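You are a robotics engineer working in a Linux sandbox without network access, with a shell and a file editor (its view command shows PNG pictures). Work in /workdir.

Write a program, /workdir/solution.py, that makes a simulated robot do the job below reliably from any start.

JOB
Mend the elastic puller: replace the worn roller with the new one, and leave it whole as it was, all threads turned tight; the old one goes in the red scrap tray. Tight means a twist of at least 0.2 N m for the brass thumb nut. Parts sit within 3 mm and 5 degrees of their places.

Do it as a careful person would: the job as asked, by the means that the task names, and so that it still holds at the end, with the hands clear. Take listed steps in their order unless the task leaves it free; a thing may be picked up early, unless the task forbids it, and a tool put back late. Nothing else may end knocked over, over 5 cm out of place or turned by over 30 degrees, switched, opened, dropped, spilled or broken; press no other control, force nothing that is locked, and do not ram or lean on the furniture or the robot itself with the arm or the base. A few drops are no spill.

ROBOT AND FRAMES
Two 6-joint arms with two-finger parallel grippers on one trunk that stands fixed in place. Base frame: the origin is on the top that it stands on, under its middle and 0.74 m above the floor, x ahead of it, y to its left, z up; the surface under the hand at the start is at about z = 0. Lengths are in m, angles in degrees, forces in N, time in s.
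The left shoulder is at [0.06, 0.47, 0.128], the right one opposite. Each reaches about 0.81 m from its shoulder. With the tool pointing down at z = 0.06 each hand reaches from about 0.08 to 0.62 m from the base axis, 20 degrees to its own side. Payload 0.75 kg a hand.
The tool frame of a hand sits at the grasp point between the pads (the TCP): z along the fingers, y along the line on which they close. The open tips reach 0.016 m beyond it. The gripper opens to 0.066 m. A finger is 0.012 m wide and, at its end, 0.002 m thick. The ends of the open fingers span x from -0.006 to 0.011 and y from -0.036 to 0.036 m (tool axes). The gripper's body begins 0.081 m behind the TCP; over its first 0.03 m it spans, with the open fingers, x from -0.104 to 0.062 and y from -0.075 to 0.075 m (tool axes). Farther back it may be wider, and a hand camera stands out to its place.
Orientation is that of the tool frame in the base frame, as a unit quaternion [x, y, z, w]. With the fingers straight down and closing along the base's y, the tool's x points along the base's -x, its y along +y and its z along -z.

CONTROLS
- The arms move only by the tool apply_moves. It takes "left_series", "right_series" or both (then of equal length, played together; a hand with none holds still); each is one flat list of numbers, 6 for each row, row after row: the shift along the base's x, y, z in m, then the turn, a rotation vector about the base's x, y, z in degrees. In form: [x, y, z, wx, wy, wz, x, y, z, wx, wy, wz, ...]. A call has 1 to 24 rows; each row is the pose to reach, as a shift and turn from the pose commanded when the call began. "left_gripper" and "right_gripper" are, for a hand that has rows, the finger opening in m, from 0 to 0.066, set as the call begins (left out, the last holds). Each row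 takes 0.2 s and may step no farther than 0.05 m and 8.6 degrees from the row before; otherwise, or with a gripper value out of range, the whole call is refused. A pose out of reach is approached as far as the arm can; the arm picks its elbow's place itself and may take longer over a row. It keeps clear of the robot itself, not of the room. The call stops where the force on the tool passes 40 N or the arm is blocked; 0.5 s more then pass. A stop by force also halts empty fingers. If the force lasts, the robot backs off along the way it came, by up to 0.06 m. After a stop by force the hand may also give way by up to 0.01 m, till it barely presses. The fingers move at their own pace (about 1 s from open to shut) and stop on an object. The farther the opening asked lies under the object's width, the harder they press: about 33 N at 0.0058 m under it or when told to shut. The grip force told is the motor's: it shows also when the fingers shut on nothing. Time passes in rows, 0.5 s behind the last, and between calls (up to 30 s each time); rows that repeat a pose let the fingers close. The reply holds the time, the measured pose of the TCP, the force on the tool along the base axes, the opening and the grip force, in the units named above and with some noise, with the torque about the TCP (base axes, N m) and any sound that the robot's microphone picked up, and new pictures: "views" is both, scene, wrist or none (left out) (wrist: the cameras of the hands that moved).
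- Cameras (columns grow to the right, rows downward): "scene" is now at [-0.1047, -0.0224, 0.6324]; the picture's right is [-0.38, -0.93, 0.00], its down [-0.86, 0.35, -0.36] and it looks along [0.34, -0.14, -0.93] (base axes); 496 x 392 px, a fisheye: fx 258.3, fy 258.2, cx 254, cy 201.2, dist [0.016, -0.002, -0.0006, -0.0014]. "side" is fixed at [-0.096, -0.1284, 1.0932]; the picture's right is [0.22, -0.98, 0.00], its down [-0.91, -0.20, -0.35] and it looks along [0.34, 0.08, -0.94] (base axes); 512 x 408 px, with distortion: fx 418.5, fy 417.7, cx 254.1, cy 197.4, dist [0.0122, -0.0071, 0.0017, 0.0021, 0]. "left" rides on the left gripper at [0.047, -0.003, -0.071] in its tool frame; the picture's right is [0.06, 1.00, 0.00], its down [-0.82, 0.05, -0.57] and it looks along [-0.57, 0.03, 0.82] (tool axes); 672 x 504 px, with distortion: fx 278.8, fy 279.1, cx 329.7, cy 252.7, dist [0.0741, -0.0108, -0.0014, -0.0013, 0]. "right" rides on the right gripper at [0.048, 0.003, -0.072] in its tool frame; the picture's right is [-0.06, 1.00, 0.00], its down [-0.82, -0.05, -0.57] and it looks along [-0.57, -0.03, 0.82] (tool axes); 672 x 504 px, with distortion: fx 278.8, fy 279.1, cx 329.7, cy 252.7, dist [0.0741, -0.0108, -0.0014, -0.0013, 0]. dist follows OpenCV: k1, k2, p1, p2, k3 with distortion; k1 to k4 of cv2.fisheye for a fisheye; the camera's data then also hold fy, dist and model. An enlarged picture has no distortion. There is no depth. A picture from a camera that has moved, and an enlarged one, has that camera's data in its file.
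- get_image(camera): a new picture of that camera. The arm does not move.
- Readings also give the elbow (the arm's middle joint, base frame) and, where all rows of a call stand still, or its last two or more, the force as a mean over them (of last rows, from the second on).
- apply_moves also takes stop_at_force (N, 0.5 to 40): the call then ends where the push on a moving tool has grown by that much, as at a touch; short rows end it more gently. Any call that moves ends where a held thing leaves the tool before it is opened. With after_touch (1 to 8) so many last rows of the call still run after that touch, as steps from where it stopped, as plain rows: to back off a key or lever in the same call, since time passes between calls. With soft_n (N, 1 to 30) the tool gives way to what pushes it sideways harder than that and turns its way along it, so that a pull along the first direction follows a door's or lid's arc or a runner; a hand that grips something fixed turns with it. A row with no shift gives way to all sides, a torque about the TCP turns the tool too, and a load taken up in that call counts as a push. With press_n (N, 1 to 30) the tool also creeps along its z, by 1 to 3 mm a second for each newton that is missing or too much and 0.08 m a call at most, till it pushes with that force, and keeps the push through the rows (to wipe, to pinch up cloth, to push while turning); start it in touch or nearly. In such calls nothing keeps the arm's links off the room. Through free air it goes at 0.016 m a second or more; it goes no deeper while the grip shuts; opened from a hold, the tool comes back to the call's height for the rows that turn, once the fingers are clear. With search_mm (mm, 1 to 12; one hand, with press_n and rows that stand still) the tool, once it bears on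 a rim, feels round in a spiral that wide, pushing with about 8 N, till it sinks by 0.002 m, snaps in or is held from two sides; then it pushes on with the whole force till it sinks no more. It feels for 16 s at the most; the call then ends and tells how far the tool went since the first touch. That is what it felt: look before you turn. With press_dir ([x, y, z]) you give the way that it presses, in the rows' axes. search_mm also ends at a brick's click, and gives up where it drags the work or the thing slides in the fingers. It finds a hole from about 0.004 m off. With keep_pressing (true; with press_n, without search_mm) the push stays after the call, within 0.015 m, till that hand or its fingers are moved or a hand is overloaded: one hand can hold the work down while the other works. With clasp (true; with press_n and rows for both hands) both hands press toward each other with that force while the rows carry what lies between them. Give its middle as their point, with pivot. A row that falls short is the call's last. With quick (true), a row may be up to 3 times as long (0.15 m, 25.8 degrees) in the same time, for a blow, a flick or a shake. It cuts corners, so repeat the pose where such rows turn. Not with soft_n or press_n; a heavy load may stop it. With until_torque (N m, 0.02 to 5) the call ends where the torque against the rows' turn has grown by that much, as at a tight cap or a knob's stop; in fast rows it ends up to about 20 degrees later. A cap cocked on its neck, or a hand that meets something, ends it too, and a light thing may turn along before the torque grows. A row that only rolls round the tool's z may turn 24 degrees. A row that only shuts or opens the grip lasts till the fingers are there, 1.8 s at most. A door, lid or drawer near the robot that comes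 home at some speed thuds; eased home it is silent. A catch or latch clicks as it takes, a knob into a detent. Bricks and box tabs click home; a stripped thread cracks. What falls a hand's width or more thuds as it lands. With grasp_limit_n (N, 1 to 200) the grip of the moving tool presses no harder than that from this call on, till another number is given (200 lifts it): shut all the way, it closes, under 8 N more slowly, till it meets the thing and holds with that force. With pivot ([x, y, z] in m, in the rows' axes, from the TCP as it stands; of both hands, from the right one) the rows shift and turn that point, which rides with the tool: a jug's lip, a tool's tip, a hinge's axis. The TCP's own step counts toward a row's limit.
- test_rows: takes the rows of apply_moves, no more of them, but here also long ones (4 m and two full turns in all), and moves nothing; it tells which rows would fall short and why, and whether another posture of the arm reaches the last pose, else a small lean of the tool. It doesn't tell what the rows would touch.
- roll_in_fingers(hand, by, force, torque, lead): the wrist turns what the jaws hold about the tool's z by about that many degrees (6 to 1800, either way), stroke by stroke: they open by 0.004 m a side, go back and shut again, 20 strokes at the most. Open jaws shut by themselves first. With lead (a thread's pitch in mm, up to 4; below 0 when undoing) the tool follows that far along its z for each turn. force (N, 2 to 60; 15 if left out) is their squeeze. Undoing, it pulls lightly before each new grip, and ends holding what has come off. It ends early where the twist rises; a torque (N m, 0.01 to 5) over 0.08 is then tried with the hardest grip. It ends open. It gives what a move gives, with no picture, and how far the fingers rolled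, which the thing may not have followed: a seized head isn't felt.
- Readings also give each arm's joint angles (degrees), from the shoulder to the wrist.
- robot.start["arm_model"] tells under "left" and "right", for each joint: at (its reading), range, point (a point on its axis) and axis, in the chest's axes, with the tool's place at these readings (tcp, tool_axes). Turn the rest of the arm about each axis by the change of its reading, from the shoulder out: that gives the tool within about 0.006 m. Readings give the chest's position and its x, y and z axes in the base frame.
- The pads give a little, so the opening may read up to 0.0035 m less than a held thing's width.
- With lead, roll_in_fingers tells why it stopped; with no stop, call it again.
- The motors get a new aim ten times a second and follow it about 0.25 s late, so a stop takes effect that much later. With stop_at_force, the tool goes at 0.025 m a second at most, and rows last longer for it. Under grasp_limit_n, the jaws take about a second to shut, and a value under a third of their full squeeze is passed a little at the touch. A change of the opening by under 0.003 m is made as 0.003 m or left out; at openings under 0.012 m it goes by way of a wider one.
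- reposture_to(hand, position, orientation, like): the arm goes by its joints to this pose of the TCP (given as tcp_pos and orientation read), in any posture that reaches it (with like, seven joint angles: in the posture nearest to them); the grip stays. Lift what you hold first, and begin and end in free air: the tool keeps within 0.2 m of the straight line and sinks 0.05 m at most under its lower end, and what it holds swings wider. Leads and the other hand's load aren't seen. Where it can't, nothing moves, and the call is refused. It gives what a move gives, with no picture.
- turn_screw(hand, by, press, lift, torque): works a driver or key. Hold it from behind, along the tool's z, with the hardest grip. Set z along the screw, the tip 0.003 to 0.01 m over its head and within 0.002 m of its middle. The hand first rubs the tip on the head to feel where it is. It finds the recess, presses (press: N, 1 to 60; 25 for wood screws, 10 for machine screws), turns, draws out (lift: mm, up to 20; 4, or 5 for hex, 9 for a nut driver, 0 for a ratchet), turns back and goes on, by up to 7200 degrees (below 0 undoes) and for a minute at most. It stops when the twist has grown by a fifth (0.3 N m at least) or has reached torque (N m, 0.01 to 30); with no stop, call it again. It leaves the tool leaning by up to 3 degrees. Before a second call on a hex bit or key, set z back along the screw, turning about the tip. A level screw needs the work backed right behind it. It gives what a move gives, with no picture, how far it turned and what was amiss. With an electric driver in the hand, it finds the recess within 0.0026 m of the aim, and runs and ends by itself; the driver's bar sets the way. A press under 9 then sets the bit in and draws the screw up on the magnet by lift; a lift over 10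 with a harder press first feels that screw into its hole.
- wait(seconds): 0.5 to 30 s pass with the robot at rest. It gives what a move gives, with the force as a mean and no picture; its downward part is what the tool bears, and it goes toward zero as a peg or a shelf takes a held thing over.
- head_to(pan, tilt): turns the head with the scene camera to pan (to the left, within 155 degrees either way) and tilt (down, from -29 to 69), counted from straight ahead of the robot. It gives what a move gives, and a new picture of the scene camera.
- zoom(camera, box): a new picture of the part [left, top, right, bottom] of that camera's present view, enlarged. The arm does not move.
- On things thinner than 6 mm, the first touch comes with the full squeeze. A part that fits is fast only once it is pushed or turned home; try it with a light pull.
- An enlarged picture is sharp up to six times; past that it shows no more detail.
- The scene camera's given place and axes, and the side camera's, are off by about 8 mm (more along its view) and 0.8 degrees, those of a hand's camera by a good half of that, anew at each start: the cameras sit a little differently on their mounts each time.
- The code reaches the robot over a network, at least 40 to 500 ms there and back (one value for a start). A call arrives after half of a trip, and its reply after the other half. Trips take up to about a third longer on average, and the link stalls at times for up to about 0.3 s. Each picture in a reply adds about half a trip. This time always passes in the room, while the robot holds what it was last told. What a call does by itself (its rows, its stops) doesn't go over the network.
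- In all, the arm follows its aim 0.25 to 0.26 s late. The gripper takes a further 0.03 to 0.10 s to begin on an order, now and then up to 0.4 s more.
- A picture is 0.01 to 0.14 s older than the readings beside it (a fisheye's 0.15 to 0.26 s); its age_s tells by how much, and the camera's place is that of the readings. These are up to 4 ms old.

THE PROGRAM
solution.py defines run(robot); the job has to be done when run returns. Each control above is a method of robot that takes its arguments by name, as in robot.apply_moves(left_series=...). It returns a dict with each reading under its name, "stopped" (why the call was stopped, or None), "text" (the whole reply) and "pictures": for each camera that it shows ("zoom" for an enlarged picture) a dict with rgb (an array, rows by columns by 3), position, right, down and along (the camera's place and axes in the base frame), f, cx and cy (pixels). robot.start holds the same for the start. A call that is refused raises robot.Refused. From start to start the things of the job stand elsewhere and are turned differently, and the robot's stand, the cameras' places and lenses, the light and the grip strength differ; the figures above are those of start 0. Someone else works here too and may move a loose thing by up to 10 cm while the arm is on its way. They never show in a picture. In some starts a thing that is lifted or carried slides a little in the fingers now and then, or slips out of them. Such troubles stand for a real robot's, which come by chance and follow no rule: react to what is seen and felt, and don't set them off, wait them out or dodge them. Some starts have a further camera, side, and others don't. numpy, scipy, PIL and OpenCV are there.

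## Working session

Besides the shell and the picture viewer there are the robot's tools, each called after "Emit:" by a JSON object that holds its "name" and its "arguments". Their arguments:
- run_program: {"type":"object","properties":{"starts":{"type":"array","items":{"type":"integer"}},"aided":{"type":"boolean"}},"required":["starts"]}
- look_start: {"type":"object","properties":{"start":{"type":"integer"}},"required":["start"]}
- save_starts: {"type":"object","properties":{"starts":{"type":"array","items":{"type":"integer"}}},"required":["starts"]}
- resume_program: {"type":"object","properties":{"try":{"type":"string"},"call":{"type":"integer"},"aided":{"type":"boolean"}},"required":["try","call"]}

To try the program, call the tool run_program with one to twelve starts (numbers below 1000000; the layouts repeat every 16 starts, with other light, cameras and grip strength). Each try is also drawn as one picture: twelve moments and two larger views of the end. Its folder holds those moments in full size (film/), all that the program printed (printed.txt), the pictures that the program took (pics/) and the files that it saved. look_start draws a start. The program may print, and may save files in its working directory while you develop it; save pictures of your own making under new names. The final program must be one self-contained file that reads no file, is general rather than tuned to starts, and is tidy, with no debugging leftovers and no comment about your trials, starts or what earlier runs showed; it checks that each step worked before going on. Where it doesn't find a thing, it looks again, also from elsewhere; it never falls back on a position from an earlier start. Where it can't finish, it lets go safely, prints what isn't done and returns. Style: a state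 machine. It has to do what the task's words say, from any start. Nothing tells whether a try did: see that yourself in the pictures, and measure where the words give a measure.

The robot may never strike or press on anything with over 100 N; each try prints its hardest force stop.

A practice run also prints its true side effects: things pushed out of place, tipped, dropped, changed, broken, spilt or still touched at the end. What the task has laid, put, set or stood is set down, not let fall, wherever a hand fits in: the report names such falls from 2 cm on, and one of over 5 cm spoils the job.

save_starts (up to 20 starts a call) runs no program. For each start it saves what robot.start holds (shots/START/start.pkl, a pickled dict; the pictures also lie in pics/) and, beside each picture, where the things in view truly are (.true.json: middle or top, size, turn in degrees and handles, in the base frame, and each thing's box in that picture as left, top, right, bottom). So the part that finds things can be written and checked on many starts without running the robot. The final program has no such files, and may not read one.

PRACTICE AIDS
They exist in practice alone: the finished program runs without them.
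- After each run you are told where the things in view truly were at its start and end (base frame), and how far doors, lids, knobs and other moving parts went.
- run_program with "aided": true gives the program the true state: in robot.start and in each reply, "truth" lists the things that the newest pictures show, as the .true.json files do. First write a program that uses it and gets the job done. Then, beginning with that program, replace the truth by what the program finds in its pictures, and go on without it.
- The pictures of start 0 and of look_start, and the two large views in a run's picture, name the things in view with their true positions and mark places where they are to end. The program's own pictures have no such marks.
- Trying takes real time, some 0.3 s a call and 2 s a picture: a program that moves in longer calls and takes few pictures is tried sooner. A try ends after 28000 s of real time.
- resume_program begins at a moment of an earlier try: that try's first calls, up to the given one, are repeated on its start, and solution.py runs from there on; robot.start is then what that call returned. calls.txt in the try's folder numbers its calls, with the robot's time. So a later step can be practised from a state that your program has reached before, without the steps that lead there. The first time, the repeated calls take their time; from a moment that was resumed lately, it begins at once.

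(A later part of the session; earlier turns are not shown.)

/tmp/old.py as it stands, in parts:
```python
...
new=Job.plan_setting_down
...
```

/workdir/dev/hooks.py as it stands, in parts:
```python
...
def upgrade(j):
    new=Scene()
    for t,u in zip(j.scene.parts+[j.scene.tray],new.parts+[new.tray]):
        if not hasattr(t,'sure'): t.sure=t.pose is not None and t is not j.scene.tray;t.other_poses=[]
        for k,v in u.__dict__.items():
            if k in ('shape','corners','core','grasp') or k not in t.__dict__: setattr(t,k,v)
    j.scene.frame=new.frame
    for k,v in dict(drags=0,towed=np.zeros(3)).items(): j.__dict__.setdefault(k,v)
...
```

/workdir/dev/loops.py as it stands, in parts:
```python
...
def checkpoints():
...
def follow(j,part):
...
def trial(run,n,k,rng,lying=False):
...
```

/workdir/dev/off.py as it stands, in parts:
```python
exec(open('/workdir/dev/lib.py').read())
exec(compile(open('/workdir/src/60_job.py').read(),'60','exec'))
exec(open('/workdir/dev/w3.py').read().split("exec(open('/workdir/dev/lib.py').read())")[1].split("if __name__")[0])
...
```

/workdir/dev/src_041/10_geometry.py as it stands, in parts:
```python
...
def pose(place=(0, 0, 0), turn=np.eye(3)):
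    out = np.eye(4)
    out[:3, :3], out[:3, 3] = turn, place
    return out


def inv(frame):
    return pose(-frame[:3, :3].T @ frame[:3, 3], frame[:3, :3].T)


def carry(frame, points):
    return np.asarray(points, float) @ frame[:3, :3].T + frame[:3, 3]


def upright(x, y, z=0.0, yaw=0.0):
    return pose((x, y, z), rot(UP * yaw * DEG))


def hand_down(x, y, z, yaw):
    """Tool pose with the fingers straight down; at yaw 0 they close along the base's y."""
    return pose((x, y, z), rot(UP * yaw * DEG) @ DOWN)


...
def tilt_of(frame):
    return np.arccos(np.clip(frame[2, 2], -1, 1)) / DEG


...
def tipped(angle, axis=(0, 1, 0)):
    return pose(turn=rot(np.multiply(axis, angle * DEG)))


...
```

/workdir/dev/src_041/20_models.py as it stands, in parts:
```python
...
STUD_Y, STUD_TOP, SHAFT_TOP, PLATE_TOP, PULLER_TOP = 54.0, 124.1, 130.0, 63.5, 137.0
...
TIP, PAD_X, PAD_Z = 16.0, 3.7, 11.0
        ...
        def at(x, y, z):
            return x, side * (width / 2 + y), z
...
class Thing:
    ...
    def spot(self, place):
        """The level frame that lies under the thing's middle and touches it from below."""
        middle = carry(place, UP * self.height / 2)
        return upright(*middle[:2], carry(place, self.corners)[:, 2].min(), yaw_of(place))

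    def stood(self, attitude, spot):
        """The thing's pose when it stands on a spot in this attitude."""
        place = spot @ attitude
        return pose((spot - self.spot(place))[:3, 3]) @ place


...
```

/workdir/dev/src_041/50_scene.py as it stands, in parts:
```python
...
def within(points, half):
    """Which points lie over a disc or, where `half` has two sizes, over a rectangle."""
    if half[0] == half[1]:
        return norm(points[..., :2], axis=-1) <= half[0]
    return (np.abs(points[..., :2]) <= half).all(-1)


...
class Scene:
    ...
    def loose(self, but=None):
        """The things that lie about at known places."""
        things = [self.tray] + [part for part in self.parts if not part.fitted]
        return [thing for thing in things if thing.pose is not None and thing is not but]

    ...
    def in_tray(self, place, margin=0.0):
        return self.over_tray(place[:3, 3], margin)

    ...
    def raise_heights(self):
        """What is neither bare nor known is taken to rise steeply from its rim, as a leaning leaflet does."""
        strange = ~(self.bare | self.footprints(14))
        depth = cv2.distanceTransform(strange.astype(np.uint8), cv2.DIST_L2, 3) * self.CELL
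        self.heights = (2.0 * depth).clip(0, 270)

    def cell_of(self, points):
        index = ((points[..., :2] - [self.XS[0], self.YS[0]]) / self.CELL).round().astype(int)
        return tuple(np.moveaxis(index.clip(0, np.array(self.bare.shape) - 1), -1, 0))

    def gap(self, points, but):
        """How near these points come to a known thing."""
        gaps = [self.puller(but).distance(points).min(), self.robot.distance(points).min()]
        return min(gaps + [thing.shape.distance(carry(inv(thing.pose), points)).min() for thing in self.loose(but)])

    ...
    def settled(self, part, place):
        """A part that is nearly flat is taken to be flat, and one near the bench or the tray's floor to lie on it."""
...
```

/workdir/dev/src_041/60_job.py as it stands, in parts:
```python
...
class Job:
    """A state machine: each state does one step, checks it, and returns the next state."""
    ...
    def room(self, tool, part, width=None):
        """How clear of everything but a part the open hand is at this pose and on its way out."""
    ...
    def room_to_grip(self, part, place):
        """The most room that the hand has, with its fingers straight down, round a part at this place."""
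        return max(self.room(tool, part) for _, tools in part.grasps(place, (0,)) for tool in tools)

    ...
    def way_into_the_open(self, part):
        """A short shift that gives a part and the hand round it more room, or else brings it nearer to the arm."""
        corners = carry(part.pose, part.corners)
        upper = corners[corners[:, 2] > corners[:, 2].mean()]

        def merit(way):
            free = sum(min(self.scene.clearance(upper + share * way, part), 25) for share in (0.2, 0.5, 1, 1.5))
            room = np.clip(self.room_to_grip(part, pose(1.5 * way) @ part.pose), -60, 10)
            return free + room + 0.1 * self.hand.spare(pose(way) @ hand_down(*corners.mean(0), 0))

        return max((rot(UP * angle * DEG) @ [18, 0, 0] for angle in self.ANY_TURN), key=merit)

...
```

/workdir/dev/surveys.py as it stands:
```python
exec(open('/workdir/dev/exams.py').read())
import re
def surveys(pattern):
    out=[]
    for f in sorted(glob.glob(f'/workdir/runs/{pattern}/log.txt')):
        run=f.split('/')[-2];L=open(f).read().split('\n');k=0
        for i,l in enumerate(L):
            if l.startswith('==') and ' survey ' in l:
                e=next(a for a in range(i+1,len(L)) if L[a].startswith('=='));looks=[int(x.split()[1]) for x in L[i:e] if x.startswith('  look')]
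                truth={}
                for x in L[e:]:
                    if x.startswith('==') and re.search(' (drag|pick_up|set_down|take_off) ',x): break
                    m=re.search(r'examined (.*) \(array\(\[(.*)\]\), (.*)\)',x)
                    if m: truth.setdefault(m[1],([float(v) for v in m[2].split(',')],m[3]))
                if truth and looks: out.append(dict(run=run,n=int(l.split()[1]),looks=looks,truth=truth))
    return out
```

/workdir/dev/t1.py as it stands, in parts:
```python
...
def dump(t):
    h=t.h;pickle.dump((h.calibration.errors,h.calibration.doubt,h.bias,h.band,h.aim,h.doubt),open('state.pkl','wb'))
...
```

Emit:
{"name": "run_program", "arguments": {"starts": [126,127,128,129,130,131,132,133,134,135,139,155], "aided": false}}

```text
start 126: the program ran to its end; ended at 1484 s after 819 calls; force stops 0; side effects: none; picture: runs/041_start126/film.png
truly, at the start (base frame, m): new roller middle [0.245, -0.224, 0.013], turned -55.0 degrees; side flange middle [0.295, -0.11, 0.098], turned -90.0 degrees; bearing bridge middle [0.295, -0.11, 0.111], turned -90.0 degrees; brass thumb nut middle [0.295, -0.056, 0.125], turned -90.0 degrees; brass thumb nut middle [0.295, -0.164, 0.125], turned -90.0 degrees; hand wheel middle [0.295, -0.11, 0.128], turned -90.0 degrees; red scrap tray top [0.129, -0.202, 0.004], turned 18.0 degrees; cartridge heater middle [0.308, 0.425, 0.03], turned -90.0 degrees; cartridge heater middle [0.272, 0.425, 0.03], turned -90.0 degrees; cartridge heater middle [0.236, 0.425, 0.03], turned -90.0 degrees; elastic puller leaflet middle [0.531, -0.275, 0.133], turned -81.0 degrees; cup die leaflet middle [0.554, 0.285, 0.133], turned -90.0 degrees; scrap tray middle [0.129, -0.202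, 0.015], turned 18.0 degrees; ceramic spacer middle [0.285, 0.16, 0.014], turned -90.0 degrees; ceramic spacer middle [0.23, 0.16, 0.014], turned -90.0 degrees
truly, at the end (base frame, m): new roller middle [0.295, -0.11, 0.079], turned 90.0 degrees; side flange middle [0.295, -0.11, 0.098], turned -91.0 degrees; bearing bridge middle [0.295, -0.11, 0.111], turned -90.0 degrees; brass thumb nut middle [0.295, -0.056, 0.125], turned 125.0 degrees; brass thumb nut middle [0.295, -0.164, 0.125], turned 131.0 degrees; hand wheel middle [0.295, -0.11, 0.128], turned -90.0 degrees; worn roller middle [0.129, -0.201, 0.017], turned -12.0 degrees; red scrap tray top [0.129, -0.202, 0.004], turned 18.0 degrees; cartridge heater middle [0.308, 0.425, 0.03], turned -90.0 degrees; cartridge heater middle [0.272, 0.425, 0.03], turned -90.0 degrees; cartridge heater middle [0.236, 0.425, 0.03], turned -90.0 degrees; elastic puller leaflet middle [0.531, -0.275, 0.133], turned -81.0 degrees; scrap tray middle [0.129, -0.202, 0.015], turned 18.0 degrees; cup die leaflet middle [0.554, 0.285, 0.133], turned -90.0 degrees; ceramic spacer middle [0.285, 0.16, 0.014], turned -90.0 degrees; ceramic spacer middle [0.23, 0.16, 0.014], turned -90.0 degrees

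start 127: the program ran to its end; ended at 1345 s after 802 calls; force stops 0; side effects: none; picture: runs/041_start127/film.png
truly, at the start (base frame, m): new roller middle [0.26, 0.03, 0.013], turned -92.0 degrees; side flange middle [0.295, -0.11, 0.098], turned -90.0 degrees; bearing bridge middle [0.295, -0.11, 0.111], turned -90.0 degrees; brass thumb nut middle [0.295, -0.056, 0.125], turned -90.0 degrees; brass thumb nut middle [0.295, -0.164, 0.125], turned -90.0 degrees; hand wheel middle [0.295, -0.11, 0.128], turned -90.0 degrees; worn roller middle [0.295, -0.11, 0.079], turned -90.0 degrees; red scrap tray top [0.162, -0.19, 0.004], turned -77.0 degrees; elastic puller leaflet middle [0.471, -0.293, 0.133], turned -83.0 degrees; cartridge heater middle [0.308, 0.425, 0.03], turned -90.0 degrees; cartridge heater middle [0.272, 0.425, 0.03], turned -90.0 degrees; cartridge heater middle [0.236, 0.425, 0.03], turned -90.0 degrees; cup die leaflet middle [0.554, 0.285, 0.133], turned -90.0 degrees; scrap tray middle [0.162, -0.19, 0.015], turned -77.0 degrees; ceramic spacer middle [0.285, 0.16, 0.014], turned -90.0 degrees; ceramic spacer middle [0.23, 0.16, 0.014], turned -90.0 degrees
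truly, at the end (base frame, m): new roller middle [0.295, -0.11, 0.079], turned 179.0 degrees; side flange middle [0.295, -0.11, 0.098], turned -83.0 degrees; bearing bridge middle [0.295, -0.11, 0.111], turned -91.0 degrees; brass thumb nut middle [0.295, -0.056, 0.125], turned 131.0 degrees; brass thumb nut middle [0.295, -0.164, 0.125], turned 133.0 degrees; hand wheel middle [0.295, -0.11, 0.128], turned -90.0 degrees; worn roller middle [0.163, -0.188, 0.017], turned -48.0 degrees; red scrap tray top [0.162, -0.19, 0.004], turned -77.0 degrees; cartridge heater middle [0.308, 0.425, 0.03], turned -90.0 degrees; cartridge heater middle [0.272, 0.425, 0.03], turned -90.0 degrees; elastic puller leaflet middle [0.471, -0.293, 0.133], turned -83.0 degrees; cartridge heater middle [0.236, 0.425, 0.03], turned -90.0 degrees; cup die leaflet middle [0.554, 0.285, 0.133], turned -90.0 degrees; scrap tray middle [0.162, -0.19, 0.015], turned -77.0 degrees; ceramic spacer middle [0.285, 0.16, 0.014], turned -90.0 degrees; ceramic spacer middle [0.23, 0.16, 0.014], turned -90.0 degrees

start 128: the program ran to its end; ended at 1508 s after 778 calls; force stops 0; side effects: none; picture: runs/041_start128/film.png
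truly, at the start (base frame, m): new roller middle [0.282, 0.016, 0.013], turned 30.0 degrees; side flange middle [0.295, -0.11, 0.098], turned -90.0 degrees; bearing bridge middle [0.295, -0.11, 0.111], turned -90.0 degrees; brass thumb nut middle [0.295, -0.056, 0.125], turned -90.0 degrees; brass thumb nut middle [0.295, -0.164, 0.125], turned -90.0 degrees; hand wheel middle [0.295, -0.11, 0.128], turned -90.0 degrees; worn roller middle [0.295, -0.11, 0.079], turned -90.0 degrees; red scrap tray top [0.156, -0.19, 0.004], turned 148.0 degrees; cartridge heater middle [0.308, 0.425, 0.03], turned -90.0 degrees; cartridge heater middle [0.272, 0.425, 0.03], turned -90.0 degrees; cartridge heater middle [0.236, 0.425, 0.03], turned -90.0 degrees; elastic puller leaflet middle [0.519, -0.174, 0.133], turned -96.0 degrees; scrap tray middle [0.156, -0.19, 0.015], turned 148.0 degrees; cup die leaflet middle [0.554, 0.285, 0.133], turned -90.0 degrees; ceramic spacer middle [0.285, 0.16, 0.014], turned -90.0 degrees; ceramic spacer middle [0.23, 0.16, 0.014], turned -90.0 degrees
truly, at the end (base frame, m): new roller middle [0.295, -0.11, 0.079], turned 0.0 degrees; side flange middle [0.295, -0.11, 0.098], turned -89.0 degrees; bearing bridge middle [0.295, -0.11, 0.111], turned -90.0 degrees; brass thumb nut middle [0.295, -0.056, 0.125], turned 98.0 degrees; brass thumb nut middle [0.295, -0.164, 0.125], turned 136.0 degrees; hand wheel middle [0.295, -0.11, 0.128], turned -90.0 degrees; worn roller middle [0.156, -0.188, 0.017], turned -46.0 degrees; red scrap tray top [0.156, -0.19, 0.004], turned 148.0 degrees; cartridge heater middle [0.308, 0.425, 0.03], turned -90.0 degrees; cartridge heater middle [0.272, 0.425, 0.03], turned -90.0 degrees; cartridge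 heater middle [0.236, 0.425, 0.03], turned -90.0 degrees; scrap tray middle [0.156, -0.19, 0.015], turned 148.0 degrees; elastic puller leaflet middle [0.519, -0.174, 0.133], turned -96.0 degrees; cup die leaflet middle [0.554, 0.285, 0.133], turned -90.0 degrees; ceramic spacer middle [0.285, 0.16, 0.014], turned -90.0 degrees; ceramic spacer middle [0.23, 0.16, 0.014], turned -90.0 degrees

start 129: the program ran to its end; ended at 1363 s after 798 calls; force stops 0; side effects: none; picture: runs/041_start129/film.png
truly, at the start (base frame, m): new roller middle [0.345, 0.016, 0.013], turned -22.0 degrees; side flange middle [0.295, -0.11, 0.098], turned -90.0 degrees; bearing bridge middle [0.295, -0.11, 0.111], turned -90.0 degrees; brass thumb nut middle [0.295, -0.056, 0.125], turned -90.0 degrees; brass thumb nut middle [0.295, -0.164, 0.125], turned -90.0 degrees; hand wheel middle [0.295, -0.11, 0.128], turned -90.0 degrees; worn roller middle [0.295, -0.11, 0.079], turned -90.0 degrees; red scrap tray top [0.172, -0.095, 0.004], turned 27.0 degrees; elastic puller leaflet middle [0.521, -0.273, 0.133], turned -93.0 degrees; steel thumb nut middle [0.285, 0.1, 0.012], turned -90.0 degrees; steel thumb nut middle [0.23, 0.1, 0.012], turned -90.0 degrees; ceramic spacer middle [0.285, 0.16, 0.014], turned -90.0 degrees; ceramic spacer middle [0.23, 0.16, 0.014], turned -90.0 degrees; insulating plate middle [0.36, 0.125, 0.011], turned -90.0 degrees; scrap tray middle [0.172, -0.095, 0.015], turned 27.0 degrees; cup die leaflet middle [0.554, 0.285, 0.133], turned -90.0 degrees
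truly, at the end (base frame, m): new roller middle [0.295, -0.11, 0.079], turned -1.0 degrees; side flange middle [0.295, -0.11, 0.098], turned -74.0 degrees; bearing bridge middle [0.295, -0.11, 0.111], turned -90.0 degrees; brass thumb nut middle [0.295, -0.056, 0.125], turned 131.0 degrees; brass thumb nut middle [0.295, -0.164, 0.125], turned 37.0 degrees; hand wheel middle [0.295, -0.11, 0.128], turned -90.0 degrees; worn roller middle [0.171, -0.094, 0.017], turned -3.0 degrees; red scrap tray top [0.172, -0.094, 0.004], turned 27.0 degrees; cartridge heater middle [0.308, 0.425, 0.03], turned -90.0 degrees; cartridge heater middle [0.272, 0.425, 0.03], turned -90.0 degrees; cartridge heater middle [0.236, 0.425, 0.03], turned -90.0 degrees; elastic puller leaflet middle [0.521, -0.273, 0.133], turned -93.0 degrees; scrap tray middle [0.172, -0.094, 0.015], turned 27.0 degrees; cup die leaflet middle [0.554, 0.285, 0.133], turned -90.0 degrees; ceramic spacer middle [0.285, 0.16, 0.014], turned -90.0 degrees

start 130: the program ran to its end; ended at 1637 s after 891 calls; force stops 0; side effects: none; picture: runs/041_start130/film.png
truly, at the start (base frame, m): new roller middle [0.414, -0.105, 0.013], turned -99.0 degrees; side flange middle [0.345, -0.16, 0.098], turned -90.0 degrees; bearing bridge middle [0.345, -0.16, 0.111], turned -90.0 degrees; brass thumb nut middle [0.345, -0.106, 0.125], turned -90.0 degrees; brass thumb nut middle [0.345, -0.214, 0.125], turned -90.0 degrees; hand wheel middle [0.345, -0.16, 0.128], turned -90.0 degrees; worn roller middle [0.345, -0.16, 0.079], turned -90.0 degrees; red scrap tray top [0.21, -0.151, 0.004], turned 149.0 degrees; cartridge heater middle [0.286, 0.375, 0.03], turned -90.0 degrees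; cartridge heater middle [0.322, 0.375, 0.03], turned -90.0 degrees; cartridge heater middle [0.358, 0.375, 0.03], turned -90.0 degrees; scrap tray middle [0.21, -0.151, 0.015], turned 149.0 degrees; elastic puller leaflet middle [0.599, -0.325, 0.133], turned -94.0 degrees; blue-tipped underwire middle [0.303, 0.833, 0.062], turned -50.0 degrees; cup die leaflet middle [0.604, 0.235, 0.133], turned -90.0 degrees
truly, at the end (base frame, m): new roller middle [0.345, -0.16, 0.079], turned -91.0 degrees; side flange middle [0.345, -0.16, 0.098], turned -75.0 degrees; bearing bridge middle [0.345, -0.159, 0.111], turned -90.0 degrees; brass thumb nut middle [0.345, -0.106, 0.125], turned 139.0 degrees; brass thumb nut middle [0.345, -0.214, 0.125], turned 153.0 degrees; hand wheel middle [0.345, -0.16, 0.128], turned -91.0 degrees; worn roller middle [0.209, -0.15, 0.017], turned -60.0 degrees; red scrap tray top [0.21, -0.15, 0.004], turned 149.0 degrees; cartridge heater middle [0.286, 0.375, 0.03], turned -90.0 degrees; cartridge heater middle [0.322, 0.375, 0.03], turned -90.0 degrees; cartridge heater middle [0.358, 0.375, 0.03], turned -90.0 degrees; scrap tray middle [0.21, -0.15, 0.015], turned 149.0 degrees; elastic puller leaflet middle [0.599, -0.325, 0.133], turned -94.0 degrees; blue-tipped underwire middle [0.303, 0.833, 0.062], turned -50.0 degrees; cup die leaflet middle [0.604, 0.235, 0.133], turned -90.0 degrees

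start 131: the program ran to its end; ended at 1593 s after 892 calls; force stops 0; side effects: none; picture: runs/041_start131/film.png
truly, at the start (base frame, m): new roller middle [0.25, -0.121, 0.013], turned -29.0 degrees; side flange middle [0.345, -0.11, 0.098], turned -90.0 degrees; bearing bridge middle [0.345, -0.11, 0.111], turned -90.0 degrees; brass thumb nut middle [0.345, -0.056, 0.125], turned -90.0 degrees; brass thumb nut middle [0.345, -0.164, 0.125], turned -90.0 degrees; hand wheel middle [0.345, -0.11, 0.128], turned -90.0 degrees; worn roller middle [0.345, -0.11, 0.079], turned -90.0 degrees; red scrap tray top [0.378, -0.305, 0.004], turned 67.0 degrees; cartridge heater middle [0.286, 0.425, 0.03], turned -90.0 degrees; cartridge heater middle [0.322, 0.425, 0.03], turned -90.0 degrees; cartridge heater middle [0.358, 0.425, 0.03], turned -90.0 degrees; scrap tray middle [0.378, -0.305, 0.015], turned 67.0 degrees; elastic puller leaflet middle [0.605, -0.263, 0.133], turned -90.0 degrees; cup die leaflet middle [0.604, 0.285, 0.133], turned -90.0 degrees; ceramic spacer middle [0.28, 0.16, 0.014], turned -90.0 degrees; ceramic spacer middle [0.335, 0.16, 0.014], turned -90.0 degrees
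truly, at the end (base frame, m): new roller middle [0.345, -0.11, 0.079], turned 180.0 degrees; side flange middle [0.345, -0.11, 0.098], turned -91.0 degrees; bearing bridge middle [0.345, -0.11, 0.111], turned -90.0 degrees; brass thumb nut middle [0.345, -0.056, 0.125], turned 121.0 degrees; brass thumb nut middle [0.345, -0.164, 0.125], turned 157.0 degrees; hand wheel middle [0.345, -0.11, 0.128], turned -90.0 degrees; worn roller middle [0.379, -0.304, 0.017], turned -98.0 degrees; red scrap tray top [0.379, -0.305, 0.004], turned 67.0 degrees; cartridge heater middle [0.286, 0.425, 0.03], turned -90.0 degrees; cartridge heater middle [0.322, 0.425, 0.03], turned -90.0 degrees; cartridge heater middle [0.358, 0.425, 0.03], turned -90.0 degrees; scrap tray middle [0.379, -0.305, 0.015], turned 67.0 degrees; elastic puller leaflet middle [0.605, -0.263, 0.133], turned -90.0 degrees; cup die leaflet middle [0.604, 0.285, 0.133], turned -90.0 degrees; ceramic spacer middle [0.28, 0.16, 0.014], turned -90.0 degrees; ceramic spacer middle [0.335, 0.16, 0.014], turned -90.0 degrees

start 132: the program ran to its end; ended at 1649 s after 927 calls; force stops 0; side effects: none; picture: runs/041_start132/film.png
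truly, at the start (base frame, m): new roller middle [0.21, -0.112, 0.013], turned 128.0 degrees; side flange middle [0.345, -0.11, 0.098], turned -90.0 degrees; bearing bridge middle [0.345, -0.11, 0.111], turned -90.0 degrees; brass thumb nut middle [0.345, -0.056, 0.125], turned -90.0 degrees; brass thumb nut middle [0.345, -0.164, 0.125], turned -90.0 degrees; hand wheel middle [0.345, -0.11, 0.128], turned -90.0 degrees; worn roller middle [0.345, -0.11, 0.079], turned -90.0 degrees; red scrap tray top [0.421, -0.199, 0.004], turned -91.0 degrees; cartridge heater middle [0.286, 0.425, 0.03], turned -90.0 degrees; cartridge heater middle [0.322, 0.425, 0.03], turned -90.0 degrees; cartridge heater middle [0.358, 0.425, 0.03], turned -90.0 degrees; scrap tray middle [0.421, -0.199, 0.015], turned -91.0 degrees; elastic puller leaflet middle [0.59, -0.249, 0.133], turned -92.0 degrees; cup die leaflet middle [0.604, 0.285, 0.133], turned -90.0 degrees; ceramic spacer middle [0.28, 0.16, 0.014], turned -90.0 degrees; ceramic spacer middle [0.335, 0.16, 0.014], turned -90.0 degrees
truly, at the end (base frame, m): new roller middle [0.345, -0.11, 0.079], turned 89.0 degrees; side flange middle [0.345, -0.11, 0.098], turned 75.0 degrees; bearing bridge middle [0.345, -0.11, 0.111], turned -90.0 degrees; brass thumb nut middle [0.345, -0.056, 0.125], turned 146.0 degrees; brass thumb nut middle [0.345, -0.164, 0.125], turned 124.0 degrees; hand wheel middle [0.345, -0.11, 0.128], turned -90.0 degrees; worn roller middle [0.422, -0.197, 0.017], turned -91.0 degrees; red scrap tray top [0.421, -0.199, 0.004], turned -91.0 degrees; cartridge heater middle [0.286, 0.425, 0.03], turned -90.0 degrees; cartridge heater middle [0.322, 0.425, 0.03], turned -90.0 degrees; cartridge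 heater middle [0.358, 0.425, 0.03], turned -90.0 degrees; scrap tray middle [0.421, -0.199, 0.015], turned -91.0 degrees; elastic puller leaflet middle [0.59, -0.249, 0.133], turned -92.0 degrees; cup die leaflet middle [0.604, 0.285, 0.133], turned -90.0 degrees; ceramic spacer middle [0.28, 0.16, 0.014], turned -90.0 degrees; ceramic spacer middle [0.335, 0.16, 0.014], turned -90.0 degrees

start 133: the program ran to its end; ended at 2203 s after 1115 calls; force stops 0; side effects: none; picture: runs/041_start133/film.png
truly, at the start (base frame, m): new roller middle [0.211, 0.037, 0.013], turned -50.0 degrees; side flange middle [0.295, -0.11, 0.098], turned -90.0 degrees; bearing bridge middle [0.295, -0.11, 0.111], turned -90.0 degrees; brass thumb nut middle [0.295, -0.056, 0.125], turned -90.0 degrees; brass thumb nut middle [0.295, -0.164, 0.125], turned -90.0 degrees; hand wheel middle [0.295, -0.11, 0.128], turned -90.0 degrees; worn roller middle [0.295, -0.11, 0.079], turned -90.0 degrees; red scrap tray top [0.115, -0.154, 0.004], turned 18.0 degrees; cartridge heater middle [0.308, 0.425, 0.03], turned -90.0 degrees; cartridge heater middle [0.272, 0.425, 0.03], turned -90.0 degrees; cartridge heater middle [0.236, 0.425, 0.03], turned -90.0 degrees; elastic puller leaflet middle [0.491, -0.214, 0.133], turned -86.0 degrees; cup die leaflet middle [0.554, 0.285, 0.133], turned -90.0 degrees; scrap tray middle [0.115, -0.154, 0.015], turned 18.0 degrees; ceramic spacer middle [0.285, 0.16, 0.014], turned -90.0 degrees; ceramic spacer middle [0.23, 0.16, 0.014], turned -90.0 degrees
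truly, at the end (base frame, m): new roller middle [0.295, -0.11, 0.079], turned -89.0 degrees; side flange middle [0.295, -0.11, 0.098], turned -100.0 degrees; bearing bridge middle [0.295, -0.11, 0.111], turned -90.0 degrees; brass thumb nut middle [0.295, -0.056, 0.125], turned 154.0 degrees; brass thumb nut middle [0.295, -0.164, 0.125], turned 145.0 degrees; hand wheel middle [0.295, -0.11, 0.128], turned -90.0 degrees; worn roller middle [0.116, -0.156, 0.017], turned -14.0 degrees; red scrap tray top [0.116, -0.157, 0.004], turned 16.0 degrees; cartridge heater middle [0.308, 0.425, 0.03], turned -90.0 degrees; cartridge heater middle [0.272, 0.425, 0.03], turned -90.0 degrees; cartridge heater middle [0.236, 0.425, 0.03], turned -90.0 degrees; elastic puller leaflet middle [0.491, -0.214, 0.133], turned -86.0 degrees; scrap tray middle [0.116, -0.157, 0.015], turned 16.0 degrees; cup die leaflet middle [0.554, 0.285, 0.133], turned -90.0 degrees; ceramic spacer middle [0.285, 0.16, 0.014], turned -90.0 degrees; ceramic spacer middle [0.23, 0.16, 0.014], turned -90.0 degrees

start 134: the program ran to its end; ended at 1413 s after 816 calls; force stops 0; side effects: none; picture: runs/041_start134/film.png
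truly, at the start (base frame, m): new roller middle [0.191, -0.069, 0.013], turned 155.0 degrees; side flange middle [0.295, -0.11, 0.098], turned -90.0 degrees; bearing bridge middle [0.295, -0.11, 0.111], turned -90.0 degrees; brass thumb nut middle [0.295, -0.056, 0.125], turned -90.0 degrees; brass thumb nut middle [0.295, -0.164, 0.125], turned -90.0 degrees; hand wheel middle [0.295, -0.11, 0.128], turned -90.0 degrees; worn roller middle [0.295, -0.11, 0.079], turned -90.0 degrees; red scrap tray top [0.191, -0.21, 0.004], turned -89.0 degrees; cartridge heater middle [0.308, 0.425, 0.03], turned -90.0 degrees; cartridge heater middle [0.272, 0.425, 0.03], turned -90.0 degrees; cartridge heater middle [0.236, 0.425, 0.03], turned -90.0 degrees; elastic puller leaflet middle [0.524, -0.253, 0.133], turned -79.0 degrees; scrap tray middle [0.191, -0.21, 0.015], turned -89.0 degrees; cup die leaflet middle [0.554, 0.285, 0.133], turned -90.0 degrees; ceramic spacer middle [0.285, 0.16, 0.014], turned -90.0 degrees; ceramic spacer middle [0.23, 0.16, 0.014], turned -90.0 degrees
truly, at the end (base frame, m): new roller middle [0.295, -0.11, 0.079], turned 0.0 degrees; side flange middle [0.295, -0.11, 0.098], turned -74.0 degrees; bearing bridge middle [0.295, -0.11, 0.111], turned -90.0 degrees; brass thumb nut middle [0.295, -0.056, 0.125], turned 107.0 degrees; brass thumb nut middle [0.295, -0.164, 0.125], turned 133.0 degrees; hand wheel middle [0.295, -0.11, 0.128], turned -90.0 degrees; worn roller middle [0.192, -0.208, 0.017], turned -104.0 degrees; red scrap tray top [0.191, -0.21, 0.004], turned -89.0 degrees; cartridge heater middle [0.308, 0.425, 0.03], turned -90.0 degrees; cartridge heater middle [0.272, 0.425, 0.03], turned -90.0 degrees; cartridge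 heater middle [0.236, 0.425, 0.03], turned -90.0 degrees; scrap tray middle [0.191, -0.21, 0.015], turned -89.0 degrees; elastic puller leaflet middle [0.524, -0.253, 0.133], turned -79.0 degrees; cup die leaflet middle [0.554, 0.285, 0.133], turned -90.0 degrees; ceramic spacer middle [0.285, 0.16, 0.014], turned -90.0 degrees; ceramic spacer middle [0.23, 0.16, 0.014], turned -90.0 degrees

start 135: the program ran to its end; ended at 1644 s after 789 calls; force stops 0; side effects: none; picture: runs/041_start135/film.png
truly, at the start (base frame, m): new roller middle [0.145, -0.023, 0.013], turned -51.0 degrees; side flange middle [0.295, -0.11, 0.098], turned -90.0 degrees; bearing bridge middle [0.295, -0.11, 0.111], turned -90.0 degrees; brass thumb nut middle [0.295, -0.056, 0.125], turned -90.0 degrees; brass thumb nut middle [0.295, -0.164, 0.125], turned -90.0 degrees; hand wheel middle [0.295, -0.11, 0.128], turned -90.0 degrees; worn roller middle [0.295, -0.11, 0.079], turned -90.0 degrees; red scrap tray top [0.141, -0.189, 0.004], turned -103.0 degrees; cartridge heater middle [0.308, 0.425, 0.03], turned -90.0 degrees; elastic puller leaflet middle [0.526, -0.296, 0.133], turned -92.0 degrees; cartridge heater middle [0.272, 0.425, 0.03], turned -90.0 degrees; cartridge heater middle [0.236, 0.425, 0.03], turned -90.0 degrees; cup die leaflet middle [0.554, 0.285, 0.133], turned -90.0 degrees; scrap tray middle [0.141, -0.189, 0.015], turned -103.0 degrees; ceramic spacer middle [0.285, 0.16, 0.014], turned -90.0 degrees; ceramic spacer middle [0.23, 0.16, 0.014], turned -90.0 degrees
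truly, at the end (base frame, m): new roller middle [0.295, -0.11, 0.079], turned -90.0 degrees; side flange middle [0.295, -0.11, 0.098], turned -89.0 degrees; bearing bridge middle [0.295, -0.111, 0.111], turned -91.0 degrees; brass thumb nut middle [0.295, -0.056, 0.125], turned 81.0 degrees; brass thumb nut middle [0.295, -0.164, 0.125], turned 150.0 degrees; hand wheel middle [0.295, -0.11, 0.128], turned -90.0 degrees; worn roller middle [0.141, -0.189, 0.017], turned -73.0 degrees; red scrap tray top [0.141, -0.189, 0.004], turned -103.0 degrees; cartridge heater middle [0.308, 0.425, 0.03], turned -90.0 degrees; cartridge heater middle [0.272, 0.425, 0.03], turned -90.0 degrees; cartridge heater middle [0.236, 0.425, 0.03], turned -90.0 degrees; cup die leaflet middle [0.554, 0.285, 0.133], turned -90.0 degrees; elastic puller leaflet middle [0.526, -0.296, 0.133], turned -92.0 degrees; scrap tray middle [0.141, -0.189, 0.015], turned -103.0 degrees; ceramic spacer middle [0.285, 0.16, 0.014], turned -90.0 degrees; ceramic spacer middle [0.23, 0.16, 0.014], turned -90.0 degrees

start 139: the program ran to its end; ended at 1498 s after 751 calls; force stops 0; side effects: none; picture: runs/041_start139/film.png
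truly, at the start (base frame, m): new roller middle [0.183, -0.017, 0.013], turned -24.0 degrees; side flange middle [0.245, -0.16, 0.098], turned -90.0 degrees; bearing bridge middle [0.245, -0.16, 0.111], turned -90.0 degrees; brass thumb nut middle [0.245, -0.106, 0.125], turned -90.0 degrees; brass thumb nut middle [0.245, -0.214, 0.125], turned -90.0 degrees; hand wheel middle [0.245, -0.16, 0.128], turned -90.0 degrees; worn roller middle [0.245, -0.16, 0.079], turned -90.0 degrees; red scrap tray top [0.079, -0.199, 0.004], turned -93.0 degrees; elastic puller leaflet middle [0.434, -0.33, 0.133], turned -92.0 degrees; cartridge heater middle [0.258, 0.375, 0.03], turned -90.0 degrees; cartridge heater middle [0.222, 0.375, 0.03], turned -90.0 degrees; cup die leaflet middle [0.504, 0.235, 0.133], turned -90.0 degrees; cartridge heater middle [0.186, 0.375, 0.03], turned -90.0 degrees; scrap tray middle [0.079, -0.199, 0.015], turned -93.0 degrees; blue-tipped underwire middle [0.42, 0.86, 0.066], turned -90.0 degrees; blue-tipped underwire middle [0.464, 0.86, 0.066], turned -90.0 degrees
truly, at the end (base frame, m): new roller middle [0.245, -0.16, 0.079], turned 0.0 degrees; side flange middle [0.245, -0.16, 0.098], turned -114.0 degrees; bearing bridge middle [0.245, -0.16, 0.111], turned -90.0 degrees; brass thumb nut middle [0.245, -0.106, 0.125], turned 137.0 degrees; brass thumb nut middle [0.245, -0.214, 0.125], turned 36.0 degrees; hand wheel middle [0.245, -0.16, 0.128], turned -91.0 degrees; worn roller middle [0.079, -0.199, 0.017], turned -61.0 degrees; red scrap tray top [0.079, -0.199, 0.004], turned -93.0 degrees; elastic puller leaflet middle [0.434, -0.33, 0.133], turned -92.0 degrees; cartridge heater middle [0.258, 0.375, 0.03], turned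 -90.0 degrees; cartridge heater middle [0.222, 0.375, 0.03], turned -90.0 degrees; cup die leaflet middle [0.504, 0.235, 0.133], turned -90.0 degrees; cartridge heater middle [0.186, 0.375, 0.03], turned -90.0 degrees; scrap tray middle [0.079, -0.199, 0.015], turned -93.0 degrees; blue-tipped underwire middle [0.42, 0.86, 0.066], turned -90.0 degrees; blue-tipped underwire middle [0.464, 0.86, 0.066], turned -90.0 degrees

start 155: the program ran to its end; ended at 1457 s after 784 calls; force stops 0; side effects: none; picture: runs/041_start155/film.png
truly, at the start (base frame, m): new roller middle [0.183, -0.017, 0.013], turned -24.0 degrees; side flange middle [0.245, -0.16, 0.098], turned -90.0 degrees; bearing bridge middle [0.245, -0.16, 0.111], turned -90.0 degrees; brass thumb nut middle [0.245, -0.106, 0.125], turned -90.0 degrees; brass thumb nut middle [0.245, -0.214, 0.125], turned -90.0 degrees; hand wheel middle [0.245, -0.16, 0.128], turned -90.0 degrees; worn roller middle [0.245, -0.16, 0.079], turned -90.0 degrees; red scrap tray top [0.079, -0.199, 0.004], turned -93.0 degrees; elastic puller leaflet middle [0.434, -0.33, 0.133], turned -92.0 degrees; cartridge heater middle [0.258, 0.375, 0.03], turned -90.0 degrees; cartridge heater middle [0.222, 0.375, 0.03], turned -90.0 degrees; cup die leaflet middle [0.504, 0.235, 0.133], turned -90.0 degrees; cartridge heater middle [0.186, 0.375, 0.03], turned -90.0 degrees; scrap tray middle [0.079, -0.199, 0.015], turned -93.0 degrees; blue-tipped underwire middle [0.42, 0.86, 0.066], turned -90.0 degrees; blue-tipped underwire middle [0.464, 0.86, 0.066], turned -90.0 degrees
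truly, at the end (base frame, m): new roller middle [0.245, -0.16, 0.079], turned 89.0 degrees; side flange middle [0.245, -0.16, 0.098], turned -74.0 degrees; bearing bridge middle [0.245, -0.16, 0.111], turned -90.0 degrees; brass thumb nut middle [0.245, -0.106, 0.125], turned -176.0 degrees; brass thumb nut middle [0.245, -0.214, 0.125], turned 137.0 degrees; hand wheel middle [0.245, -0.16, 0.128], turned 17.0 degrees; worn roller middle [0.079, -0.199, 0.017], turned -63.0 degrees; red scrap tray top [0.079, -0.199, 0.004], turned -93.0 degrees; elastic puller leaflet middle [0.434, -0.33, 0.133], turned -92.0 degrees; cartridge heater middle [0.258, 0.375, 0.03], turned -90.0 degrees; cartridge heater middle [0.222, 0.375, 0.03], turned -90.0 degrees; cup die leaflet middle [0.504, 0.235, 0.133], turned -90.0 degrees; cartridge heater middle [0.186, 0.375, 0.03], turned -90.0 degrees; scrap tray middle [0.079, -0.199, 0.015], turned -93.0 degrees; blue-tipped underwire middle [0.42, 0.86, 0.066], turned -90.0 degrees; blue-tipped underwire middle [0.464, 0.86, 0.066], turned -90.0 degrees
```

```bash
cd /workdir; for d in runs/041_*; do echo "$(basename $d) twists: $(grep turn_home $d/log.txt | awk '$2>0{printf "%s ",$2}') snap:$(grep -c 'snap' <(grep '!call' $d/log.txt)) $(grep -h 'mended\|Not done' $d/log.txt) $(grep '== END' $d/log.txt)"; grep -v "^==\|^  \|mended" $d/log.txt | cut -c1-110 | sed 's/^/      /'; done; cat /tmp/l.err; cat /tmp/l[0-3].txt | cut -c1-190 | grep -v "'ok'\]" | head -30
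```

```text
041_start126 twists: 0.36 0.39  snap:1 The puller is mended. == END 819 setbacks 0
041_start127 twists: 0.36 0.36  snap:1 The puller is mended. == END 802 setbacks 0
041_start128 twists: 0.35 0.09 0.37  snap:1 The puller is mended. == END 778 setbacks 0
041_start129 twists: 0.34 0.35  snap:1 The puller is mended. == END 798 setbacks 0
041_start130 twists: 0.39 0.38  snap:1 The puller is mended. == END 891 setbacks 2
      pick_up: the flange is not where it was
      screw_on: the thread of the left thumb nut did not catch
041_start131 twists: 0.36 0.39  snap:1 The puller is mended. == END 892 setbacks 1
      screw_on: the thread of the left thumb nut did not catch
041_start132 twists: 0.35 0.32  snap:1 The puller is mended. == END 927 setbacks 1
      pick_up: the right thumb nut is not where it was
041_start133 twists: 0.37 0.39  snap:1 The puller is mended. == END 1115 setbacks 3
      set_down: a move was stopped: stopped in row 4 (right hand): the held thing left the tool; the commanded pose 
      pick_up: a move was stopped: stopped in row 6 (right hand): the held thing left the tool; the commanded pose i
      put_on: a move was stopped: stopped in row 13 (right hand): the held thing left the tool; the commanded pose i
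041_start134 twists: 0.40 0.40  snap:1 The puller is mended. == END 816 setbacks 1
      pick_up: the left thumb nut is not where it was
041_start135 twists: 0.37 0.37  snap:1 The puller is mended. == END 789 setbacks 0
041_start139 twists: 0.09 0.42 0.36  snap:1 The puller is mended. == END 751 setbacks 0
041_start155 twists: 0.42 0.35  snap:1 The puller is mended. == END 784 setbacks 0
total 286 [0, 1, 2, 3, 4, 5, 6, 7, 8, 9, 10, 11, 12, 13, 14, 15]
9 0 2 new roller [308.0, 276.0] 0 ['NOLOOK', 'NODRAG']
total 288 [0, 1, 2, 3, 4, 5, 6, 7, 8, 9, 10, 11, 12, 13, 14, 15]
14 3 1 right thumb nut [230.0, -136.0] 62 ['drag', 'drag', 'drag', 'drag', 'drag', 'drag', 'drag', 'drag', 'drag', 'LOOP']
total 94 [0, 1, 2, 3, 4, 5, 6, 7, 8, 9, 10, 11, 12, 13, 14, 15]
total 96 [0, 1, 2, 3, 4, 5, 6, 7, 8, 9, 10, 11, 12, 13, 14, 15]
```

```bash
cd /workdir && cat > /tmp/t.py <<'E'
__name__='x'
exec(open('/workdir/dev/loops.py').read())
cs=checkpoints();print(cs[9],cs[14])
_pd=Job.plan_drag
def pd(j,part):
    t,s,d=_pd(j,part)
    print('   at',part.spot(part.pose)[:2,3].round(),'axis',part.pose[:3,2].round(1),'shift',s[:2].round(),'room %.0f'%j.room_to_grip(part,part.pose),'turns',j.drags)
    if not hasattr(j,'said'): j.said=1;print([(t.name,t.spot(t.pose)[:2,3].round().tolist()) for t in j.scene.loose()])
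    return t,s,d
Job.plan_drag=pd
print(trial(*cs[14],3,np.random.default_rng([14,3,1,7]),True))
E
python3 /tmp/t.py 2>&1 | cut -c1-260
```

```text
('036_start201', 447) ('041_start126', 372)
   at [-71. -27.] axis [0.5 0.7 0.5] shift [18.  0.] room -3 turns 1
[('scrap tray', [-166.0, -93.0]), ('hand wheel', [-108.0, 6.0]), ('right thumb nut', [-71.0, -27.0]), ('left thumb nut', [-156.0, 41.0]), ('worn roller', [-166.0, -92.0])]
   at [-57. -27.] axis [0.5 0.7 0.5] shift [-16.  -9.] room -3 turns 1
   at [-69. -35.] axis [0.5 0.7 0.5] shift [17.  5.] room -3 turns 1
   at [-56. -31.] axis [0.5 0.7 0.5] shift [-17.  -5.] room -3 turns 1
   at [-69. -35.] axis [0.5 0.7 0.5] shift [17.  5.] room -3 turns 1
   at [-56. -31.] axis [0.5 0.7 0.5] shift [-17.  -5.] room -3 turns 1
   at [-69. -35.] axis [0.5 0.7 0.5] shift [17.  5.] room -3 turns 1
   at [-56. -31.] axis [0.5 0.7 0.5] shift [-17.  -5.] room -3 turns 1
   at [-69. -35.] axis [0.5 0.7 0.5] shift [17.  5.] room -3 turns 1
('right thumb nut', [230.0, -136.0], 62, ['drag', 'drag', 'drag', 'drag', 'drag', 'drag', 'drag', 'drag', 'drag', 'LOOP'])
```

```bash
cd /workdir && python3 - <<'E'
p='src/60_job.py';s=open(p).read()
s=s.replace('''        """A short shift that gives a part and the hand round it more room, or else brings it nearer to the arm."""
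        corners = carry(part.pose, part.corners)
        upper = corners[corners[:, 2] > corners[:, 2].mean()]
''','''        """A short shift that gives a part more room, also overhead and for the hand, or else brings it nearer to the arm."""
        corners = carry(part.pose, part.corners)
        upper = corners[corners[:, 2] > corners[:, 2].mean()]
        upper = np.vstack([upper, np.c_[upper[:, :2], upper[:, 2].clip(PLATE_TOP - 4)]])
''')
open(p,'w').write(s)
E
python3 /tmp/t.py 2>&1 | cut -c1-200; sed -i "s/for lay,k,r in ((7,0,0),(11,0,2))/for lay,k,r in ()/" /tmp/old.py; python3 /tmp/old.py 2>&1 | sed 's/np.float64//g' | cut -c1-100 | tail -12
cat > dev/loops2.py <<'E'
__name__='x'
exec(open('/workdir/dev/loops.py').read())
# parts tipped over close to the puller, the tray or the mast
cs=checkpoints();half=int(sys.argv[1]);res=[]
for lay,(run,n) in sorted(cs.items()):
    if lay%2!=half or lay==9: continue
    for r in range(10):
        rng=np.random.default_rng([lay,r,3]);j=job(run,n);upgrade(j);s=j.scene;s.built={}
        j.order=[j.new,j.flange,j.bridge,*j.nuts,j.wheel];j.keyed={j.new:(0,90,180,270),j.bridge:(0,)}
        s.bare|=within(carry(inv(j.new.pose),s.grid),j.new.half+25)
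        k=int(rng.choice([0,1,3,4,5]))
        for p in j.order[:k]: p.fitted=p.fast=True;p.pose=None
        part=j.order[k];part.pose=None
        att=tipped(0) if part is j.flange else tipped(rng.choice([0,90])) if part is j.new else tipped(rng.choice([62,180,0]) if part in j.nuts else rng.choice([0,90,180]))
        for _ in range(3000):
            spot=upright(rng.uniform(-250,100),rng.uniform(-200,160),0,rng.uniform(-180,180));place=part.stood(att,spot)
            g=s.gap(carry(place,part.corners),part)
            if 0.5<g<8 and not s.in_tray(spot) and not within(spot[:3,3]+[9,0,0],np.array([40,90])) and s.bare[s.cell_of(spot[:3,3])]: break
        part.pose=s.settled(part,place);s.raise_heights()
        tr=follow(j,part);res.append(tr[-1])
        if tr[-1]!='ok' or tr.count('drag')>3: print(lay,r,part.name,spot[:2,3].round(),round(tilt_of(place)),tr,flush=True)
print(len(res),res.count('ok'))
E
export OMP_NUM_THREADS=1 OPENBLAS_NUM_THREADS=1; (timeout 480 python3 dev/loops2.py 0 > /tmp/l0.txt 2>&1 &  timeout 480 python3 dev/loops2.py 1 > /tmp/l1.txt 2>&1; wait); cat /tmp/l0.txt /tmp/l1.txt | cut -c1-200
```

```text
('036_start201', 447) ('041_start126', 372)
   at [-71. -27.] axis [0.5 0.7 0.5] shift [-16.  -9.] room -3 turns 1
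[('scrap tray', [-166.0, -93.0]), ('hand wheel', [-108.0, 6.0]), ('right thumb nut', [-71.0, -27.0]), ('left thumb nut', [-156.0, 41.0]), ('worn roller', [-166.0, -92.0])]
   at [-84. -35.] axis [0.5 0.7 0.5] shift [ -5. -17.] room -3 turns 1
   at [-88. -48.] axis [0.5 0.7 0.5] shift [  0. -18.] room -3 turns 1
   at [-88. -63.] axis [0.5 0.7 0.5] shift [ 0. 18.] room -3 turns 1
   at [-88. -48.] axis [0.5 0.7 0.5] shift [  0. -18.] room -3 turns 1
   at [-88. -63.] axis [0.5 0.7 0.5] shift [ 0. 18.] room -3 turns 1
   at [-88. -48.] axis [0.5 0.7 0.5] shift [  0. -18.] room -3 turns 1
   at [-88. -63.] axis [0.5 0.7 0.5] shift [ 0. 18.] room -3 turns 1
   at [-88. -48.] axis [0.5 0.7 0.5] shift [  0. -18.] room -3 turns 1
('right thumb nut', [230.0, -136.0], 62, ['drag', 'drag', 'drag', 'drag', 'drag', 'drag', 'drag', 'drag', 'drag', 'LOOP'])
035_start203 320 left thumb nut [ 9. 16.] [ 9. 16.] 0.5s
035_start203 346 left thumb nut [ 9. 16.] [ 9. 16.] 0.5s
035_start203 371 left thumb nut [ 9. 16.] [13. 13.] 0.5s
035_start203 393 left thumb nut [13. 13.] [13. 13.] 0.5s
035_start203 414 left thumb nut [18.  0.] [17.  5.] 0.5s
035_start203 437 left thumb nut [ 9. 16.] [13. 13.] 0.5s
037_start204 455 flange [18.  0.] [18.  0.] 4.6s
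038_start209 752 left thumb nut [17.  5.] [17.  5.] 0.5s
038_start209 772 left thumb nut [17.  5.] [17.  5.] 0.5s
038_start209 796 left thumb nut [18.  0.] [18.  0.] 0.5s
038_start209 924 left thumb nut [16. -9.] [16. -9.] 0.5s
038_start209 952 left thumb nut [  9. -16.] [  9. -16.] 0.5s
2 0 new roller [-84. -64.] 0 ['drag', 'drag', 'drag', 'drag', 'drag', 'grip30', 'down(-216,-54)', 'grip0', 'ok']
1 8 right thumb nut [42. 69.] 0 ['NODRAG']
3 0 flange [-145.   36.] 0 ['NODRAG']
3 6 left thumb nut [42. 75.] 180 ['NODRAG']
3 8 hand wheel [ 43. -52.] 180 ['NODRAG']
7 8 new roller [-54.  58.] 90 ['NODRAG']
11 0 hand wheel [ 45. -61.] 180 ['NODRAG']
```

```bash
cd /workdir && cat > /tmp/t.py <<'E'
__name__='x'
exec(open('/workdir/dev/loops.py').read())
cs=checkpoints();pickle.dump(cs,open('/tmp/cs.pkl','wb'))
for lay,k,x,y,tilt in ((1,3,42,69,0),(3,1,-145,36,0),(3,4,42,75,180),(3,5,43,-52,180),(7,0,-54,58,90),(11,5,45,-61,180)):
    j=job(*cs[lay]);upgrade(j);s=j.scene;s.built={}
    j.order=[j.new,j.flange,j.bridge,*j.nuts,j.wheel];j.keyed={j.new:(0,90,180,270),j.bridge:(0,)}
    s.bare|=within(carry(inv(j.new.pose),s.grid),j.new.half+25)
    for p in j.order[:k]: p.fitted=p.fast=True;p.pose=None
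    part=j.order[k];part.pose=part.stood(tipped(tilt),upright(x,y));s.raise_heights()
    shift=j.way_into_the_open(part);out=[]
    for ahead in (0,0.3):
        top=np.r_[x,y,carry(part.pose,part.corners)[:,2].max()]+ahead*shift
        for lean in (0,-15,15,-30,30,-45):
            tools=[hand_down(*top,yaw)@tipped(lean)@pose((-PAD_X,0,-TIP)) for yaw in j.ANY_TURN]
            out.append(round(float(max(min(j.room(at@t,part,6) for at in (pose(),pose(shift))) for t in tools)),1))
    print(lay,part.name,(x,y),shift[:2].round(),out[:6],out[6:])
E
python3 /tmp/t.py 2>&1 | cut -c1-200
```

```text
1 right thumb nut (42, 69) [18.  0.] [-3.3, -1.1, -1.7, -1.9, -4.7, -4.3] [-2.6, -1.1, -1.0, -0.4, -4.1, -3.5]
3 flange (-145, 36) [ 5. 17.] [-3.8, -4.4, -4.4, -4.7, -4.5, -3.8] [-3.8, -4.4, -4.4, -4.2, -4.5, -3.8]
3 left thumb nut (42, 75) [18.  0.] [-3.2, -4.5, -4.0, -4.9, -5.8, -3.6] [-1.0, -4.5, -4.0, -4.9, -5.8, -4.8]
3 hand wheel (43, -52) [18.  0.] [-3.3, -2.6, -1.7, 1.5, 0.9, 4.1] [-2.6, -1.6, 0.3, 6.3, 3.6, 9.3]
7 new roller (-54, 58) [-17.   5.] [-3.4, -3.6, -1.2, -1.8, 0.5, 1.5] [-2.2, 1.4, 3.6, 2.9, 4.3, 6.2]
11 hand wheel (45, -61) [18.  0.] [-3.3, -2.1, -3.0, -1.9, -3.0, -2.3] [-1.5, -4.0, -2.8, -2.6, -3.0, -2.3]
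```

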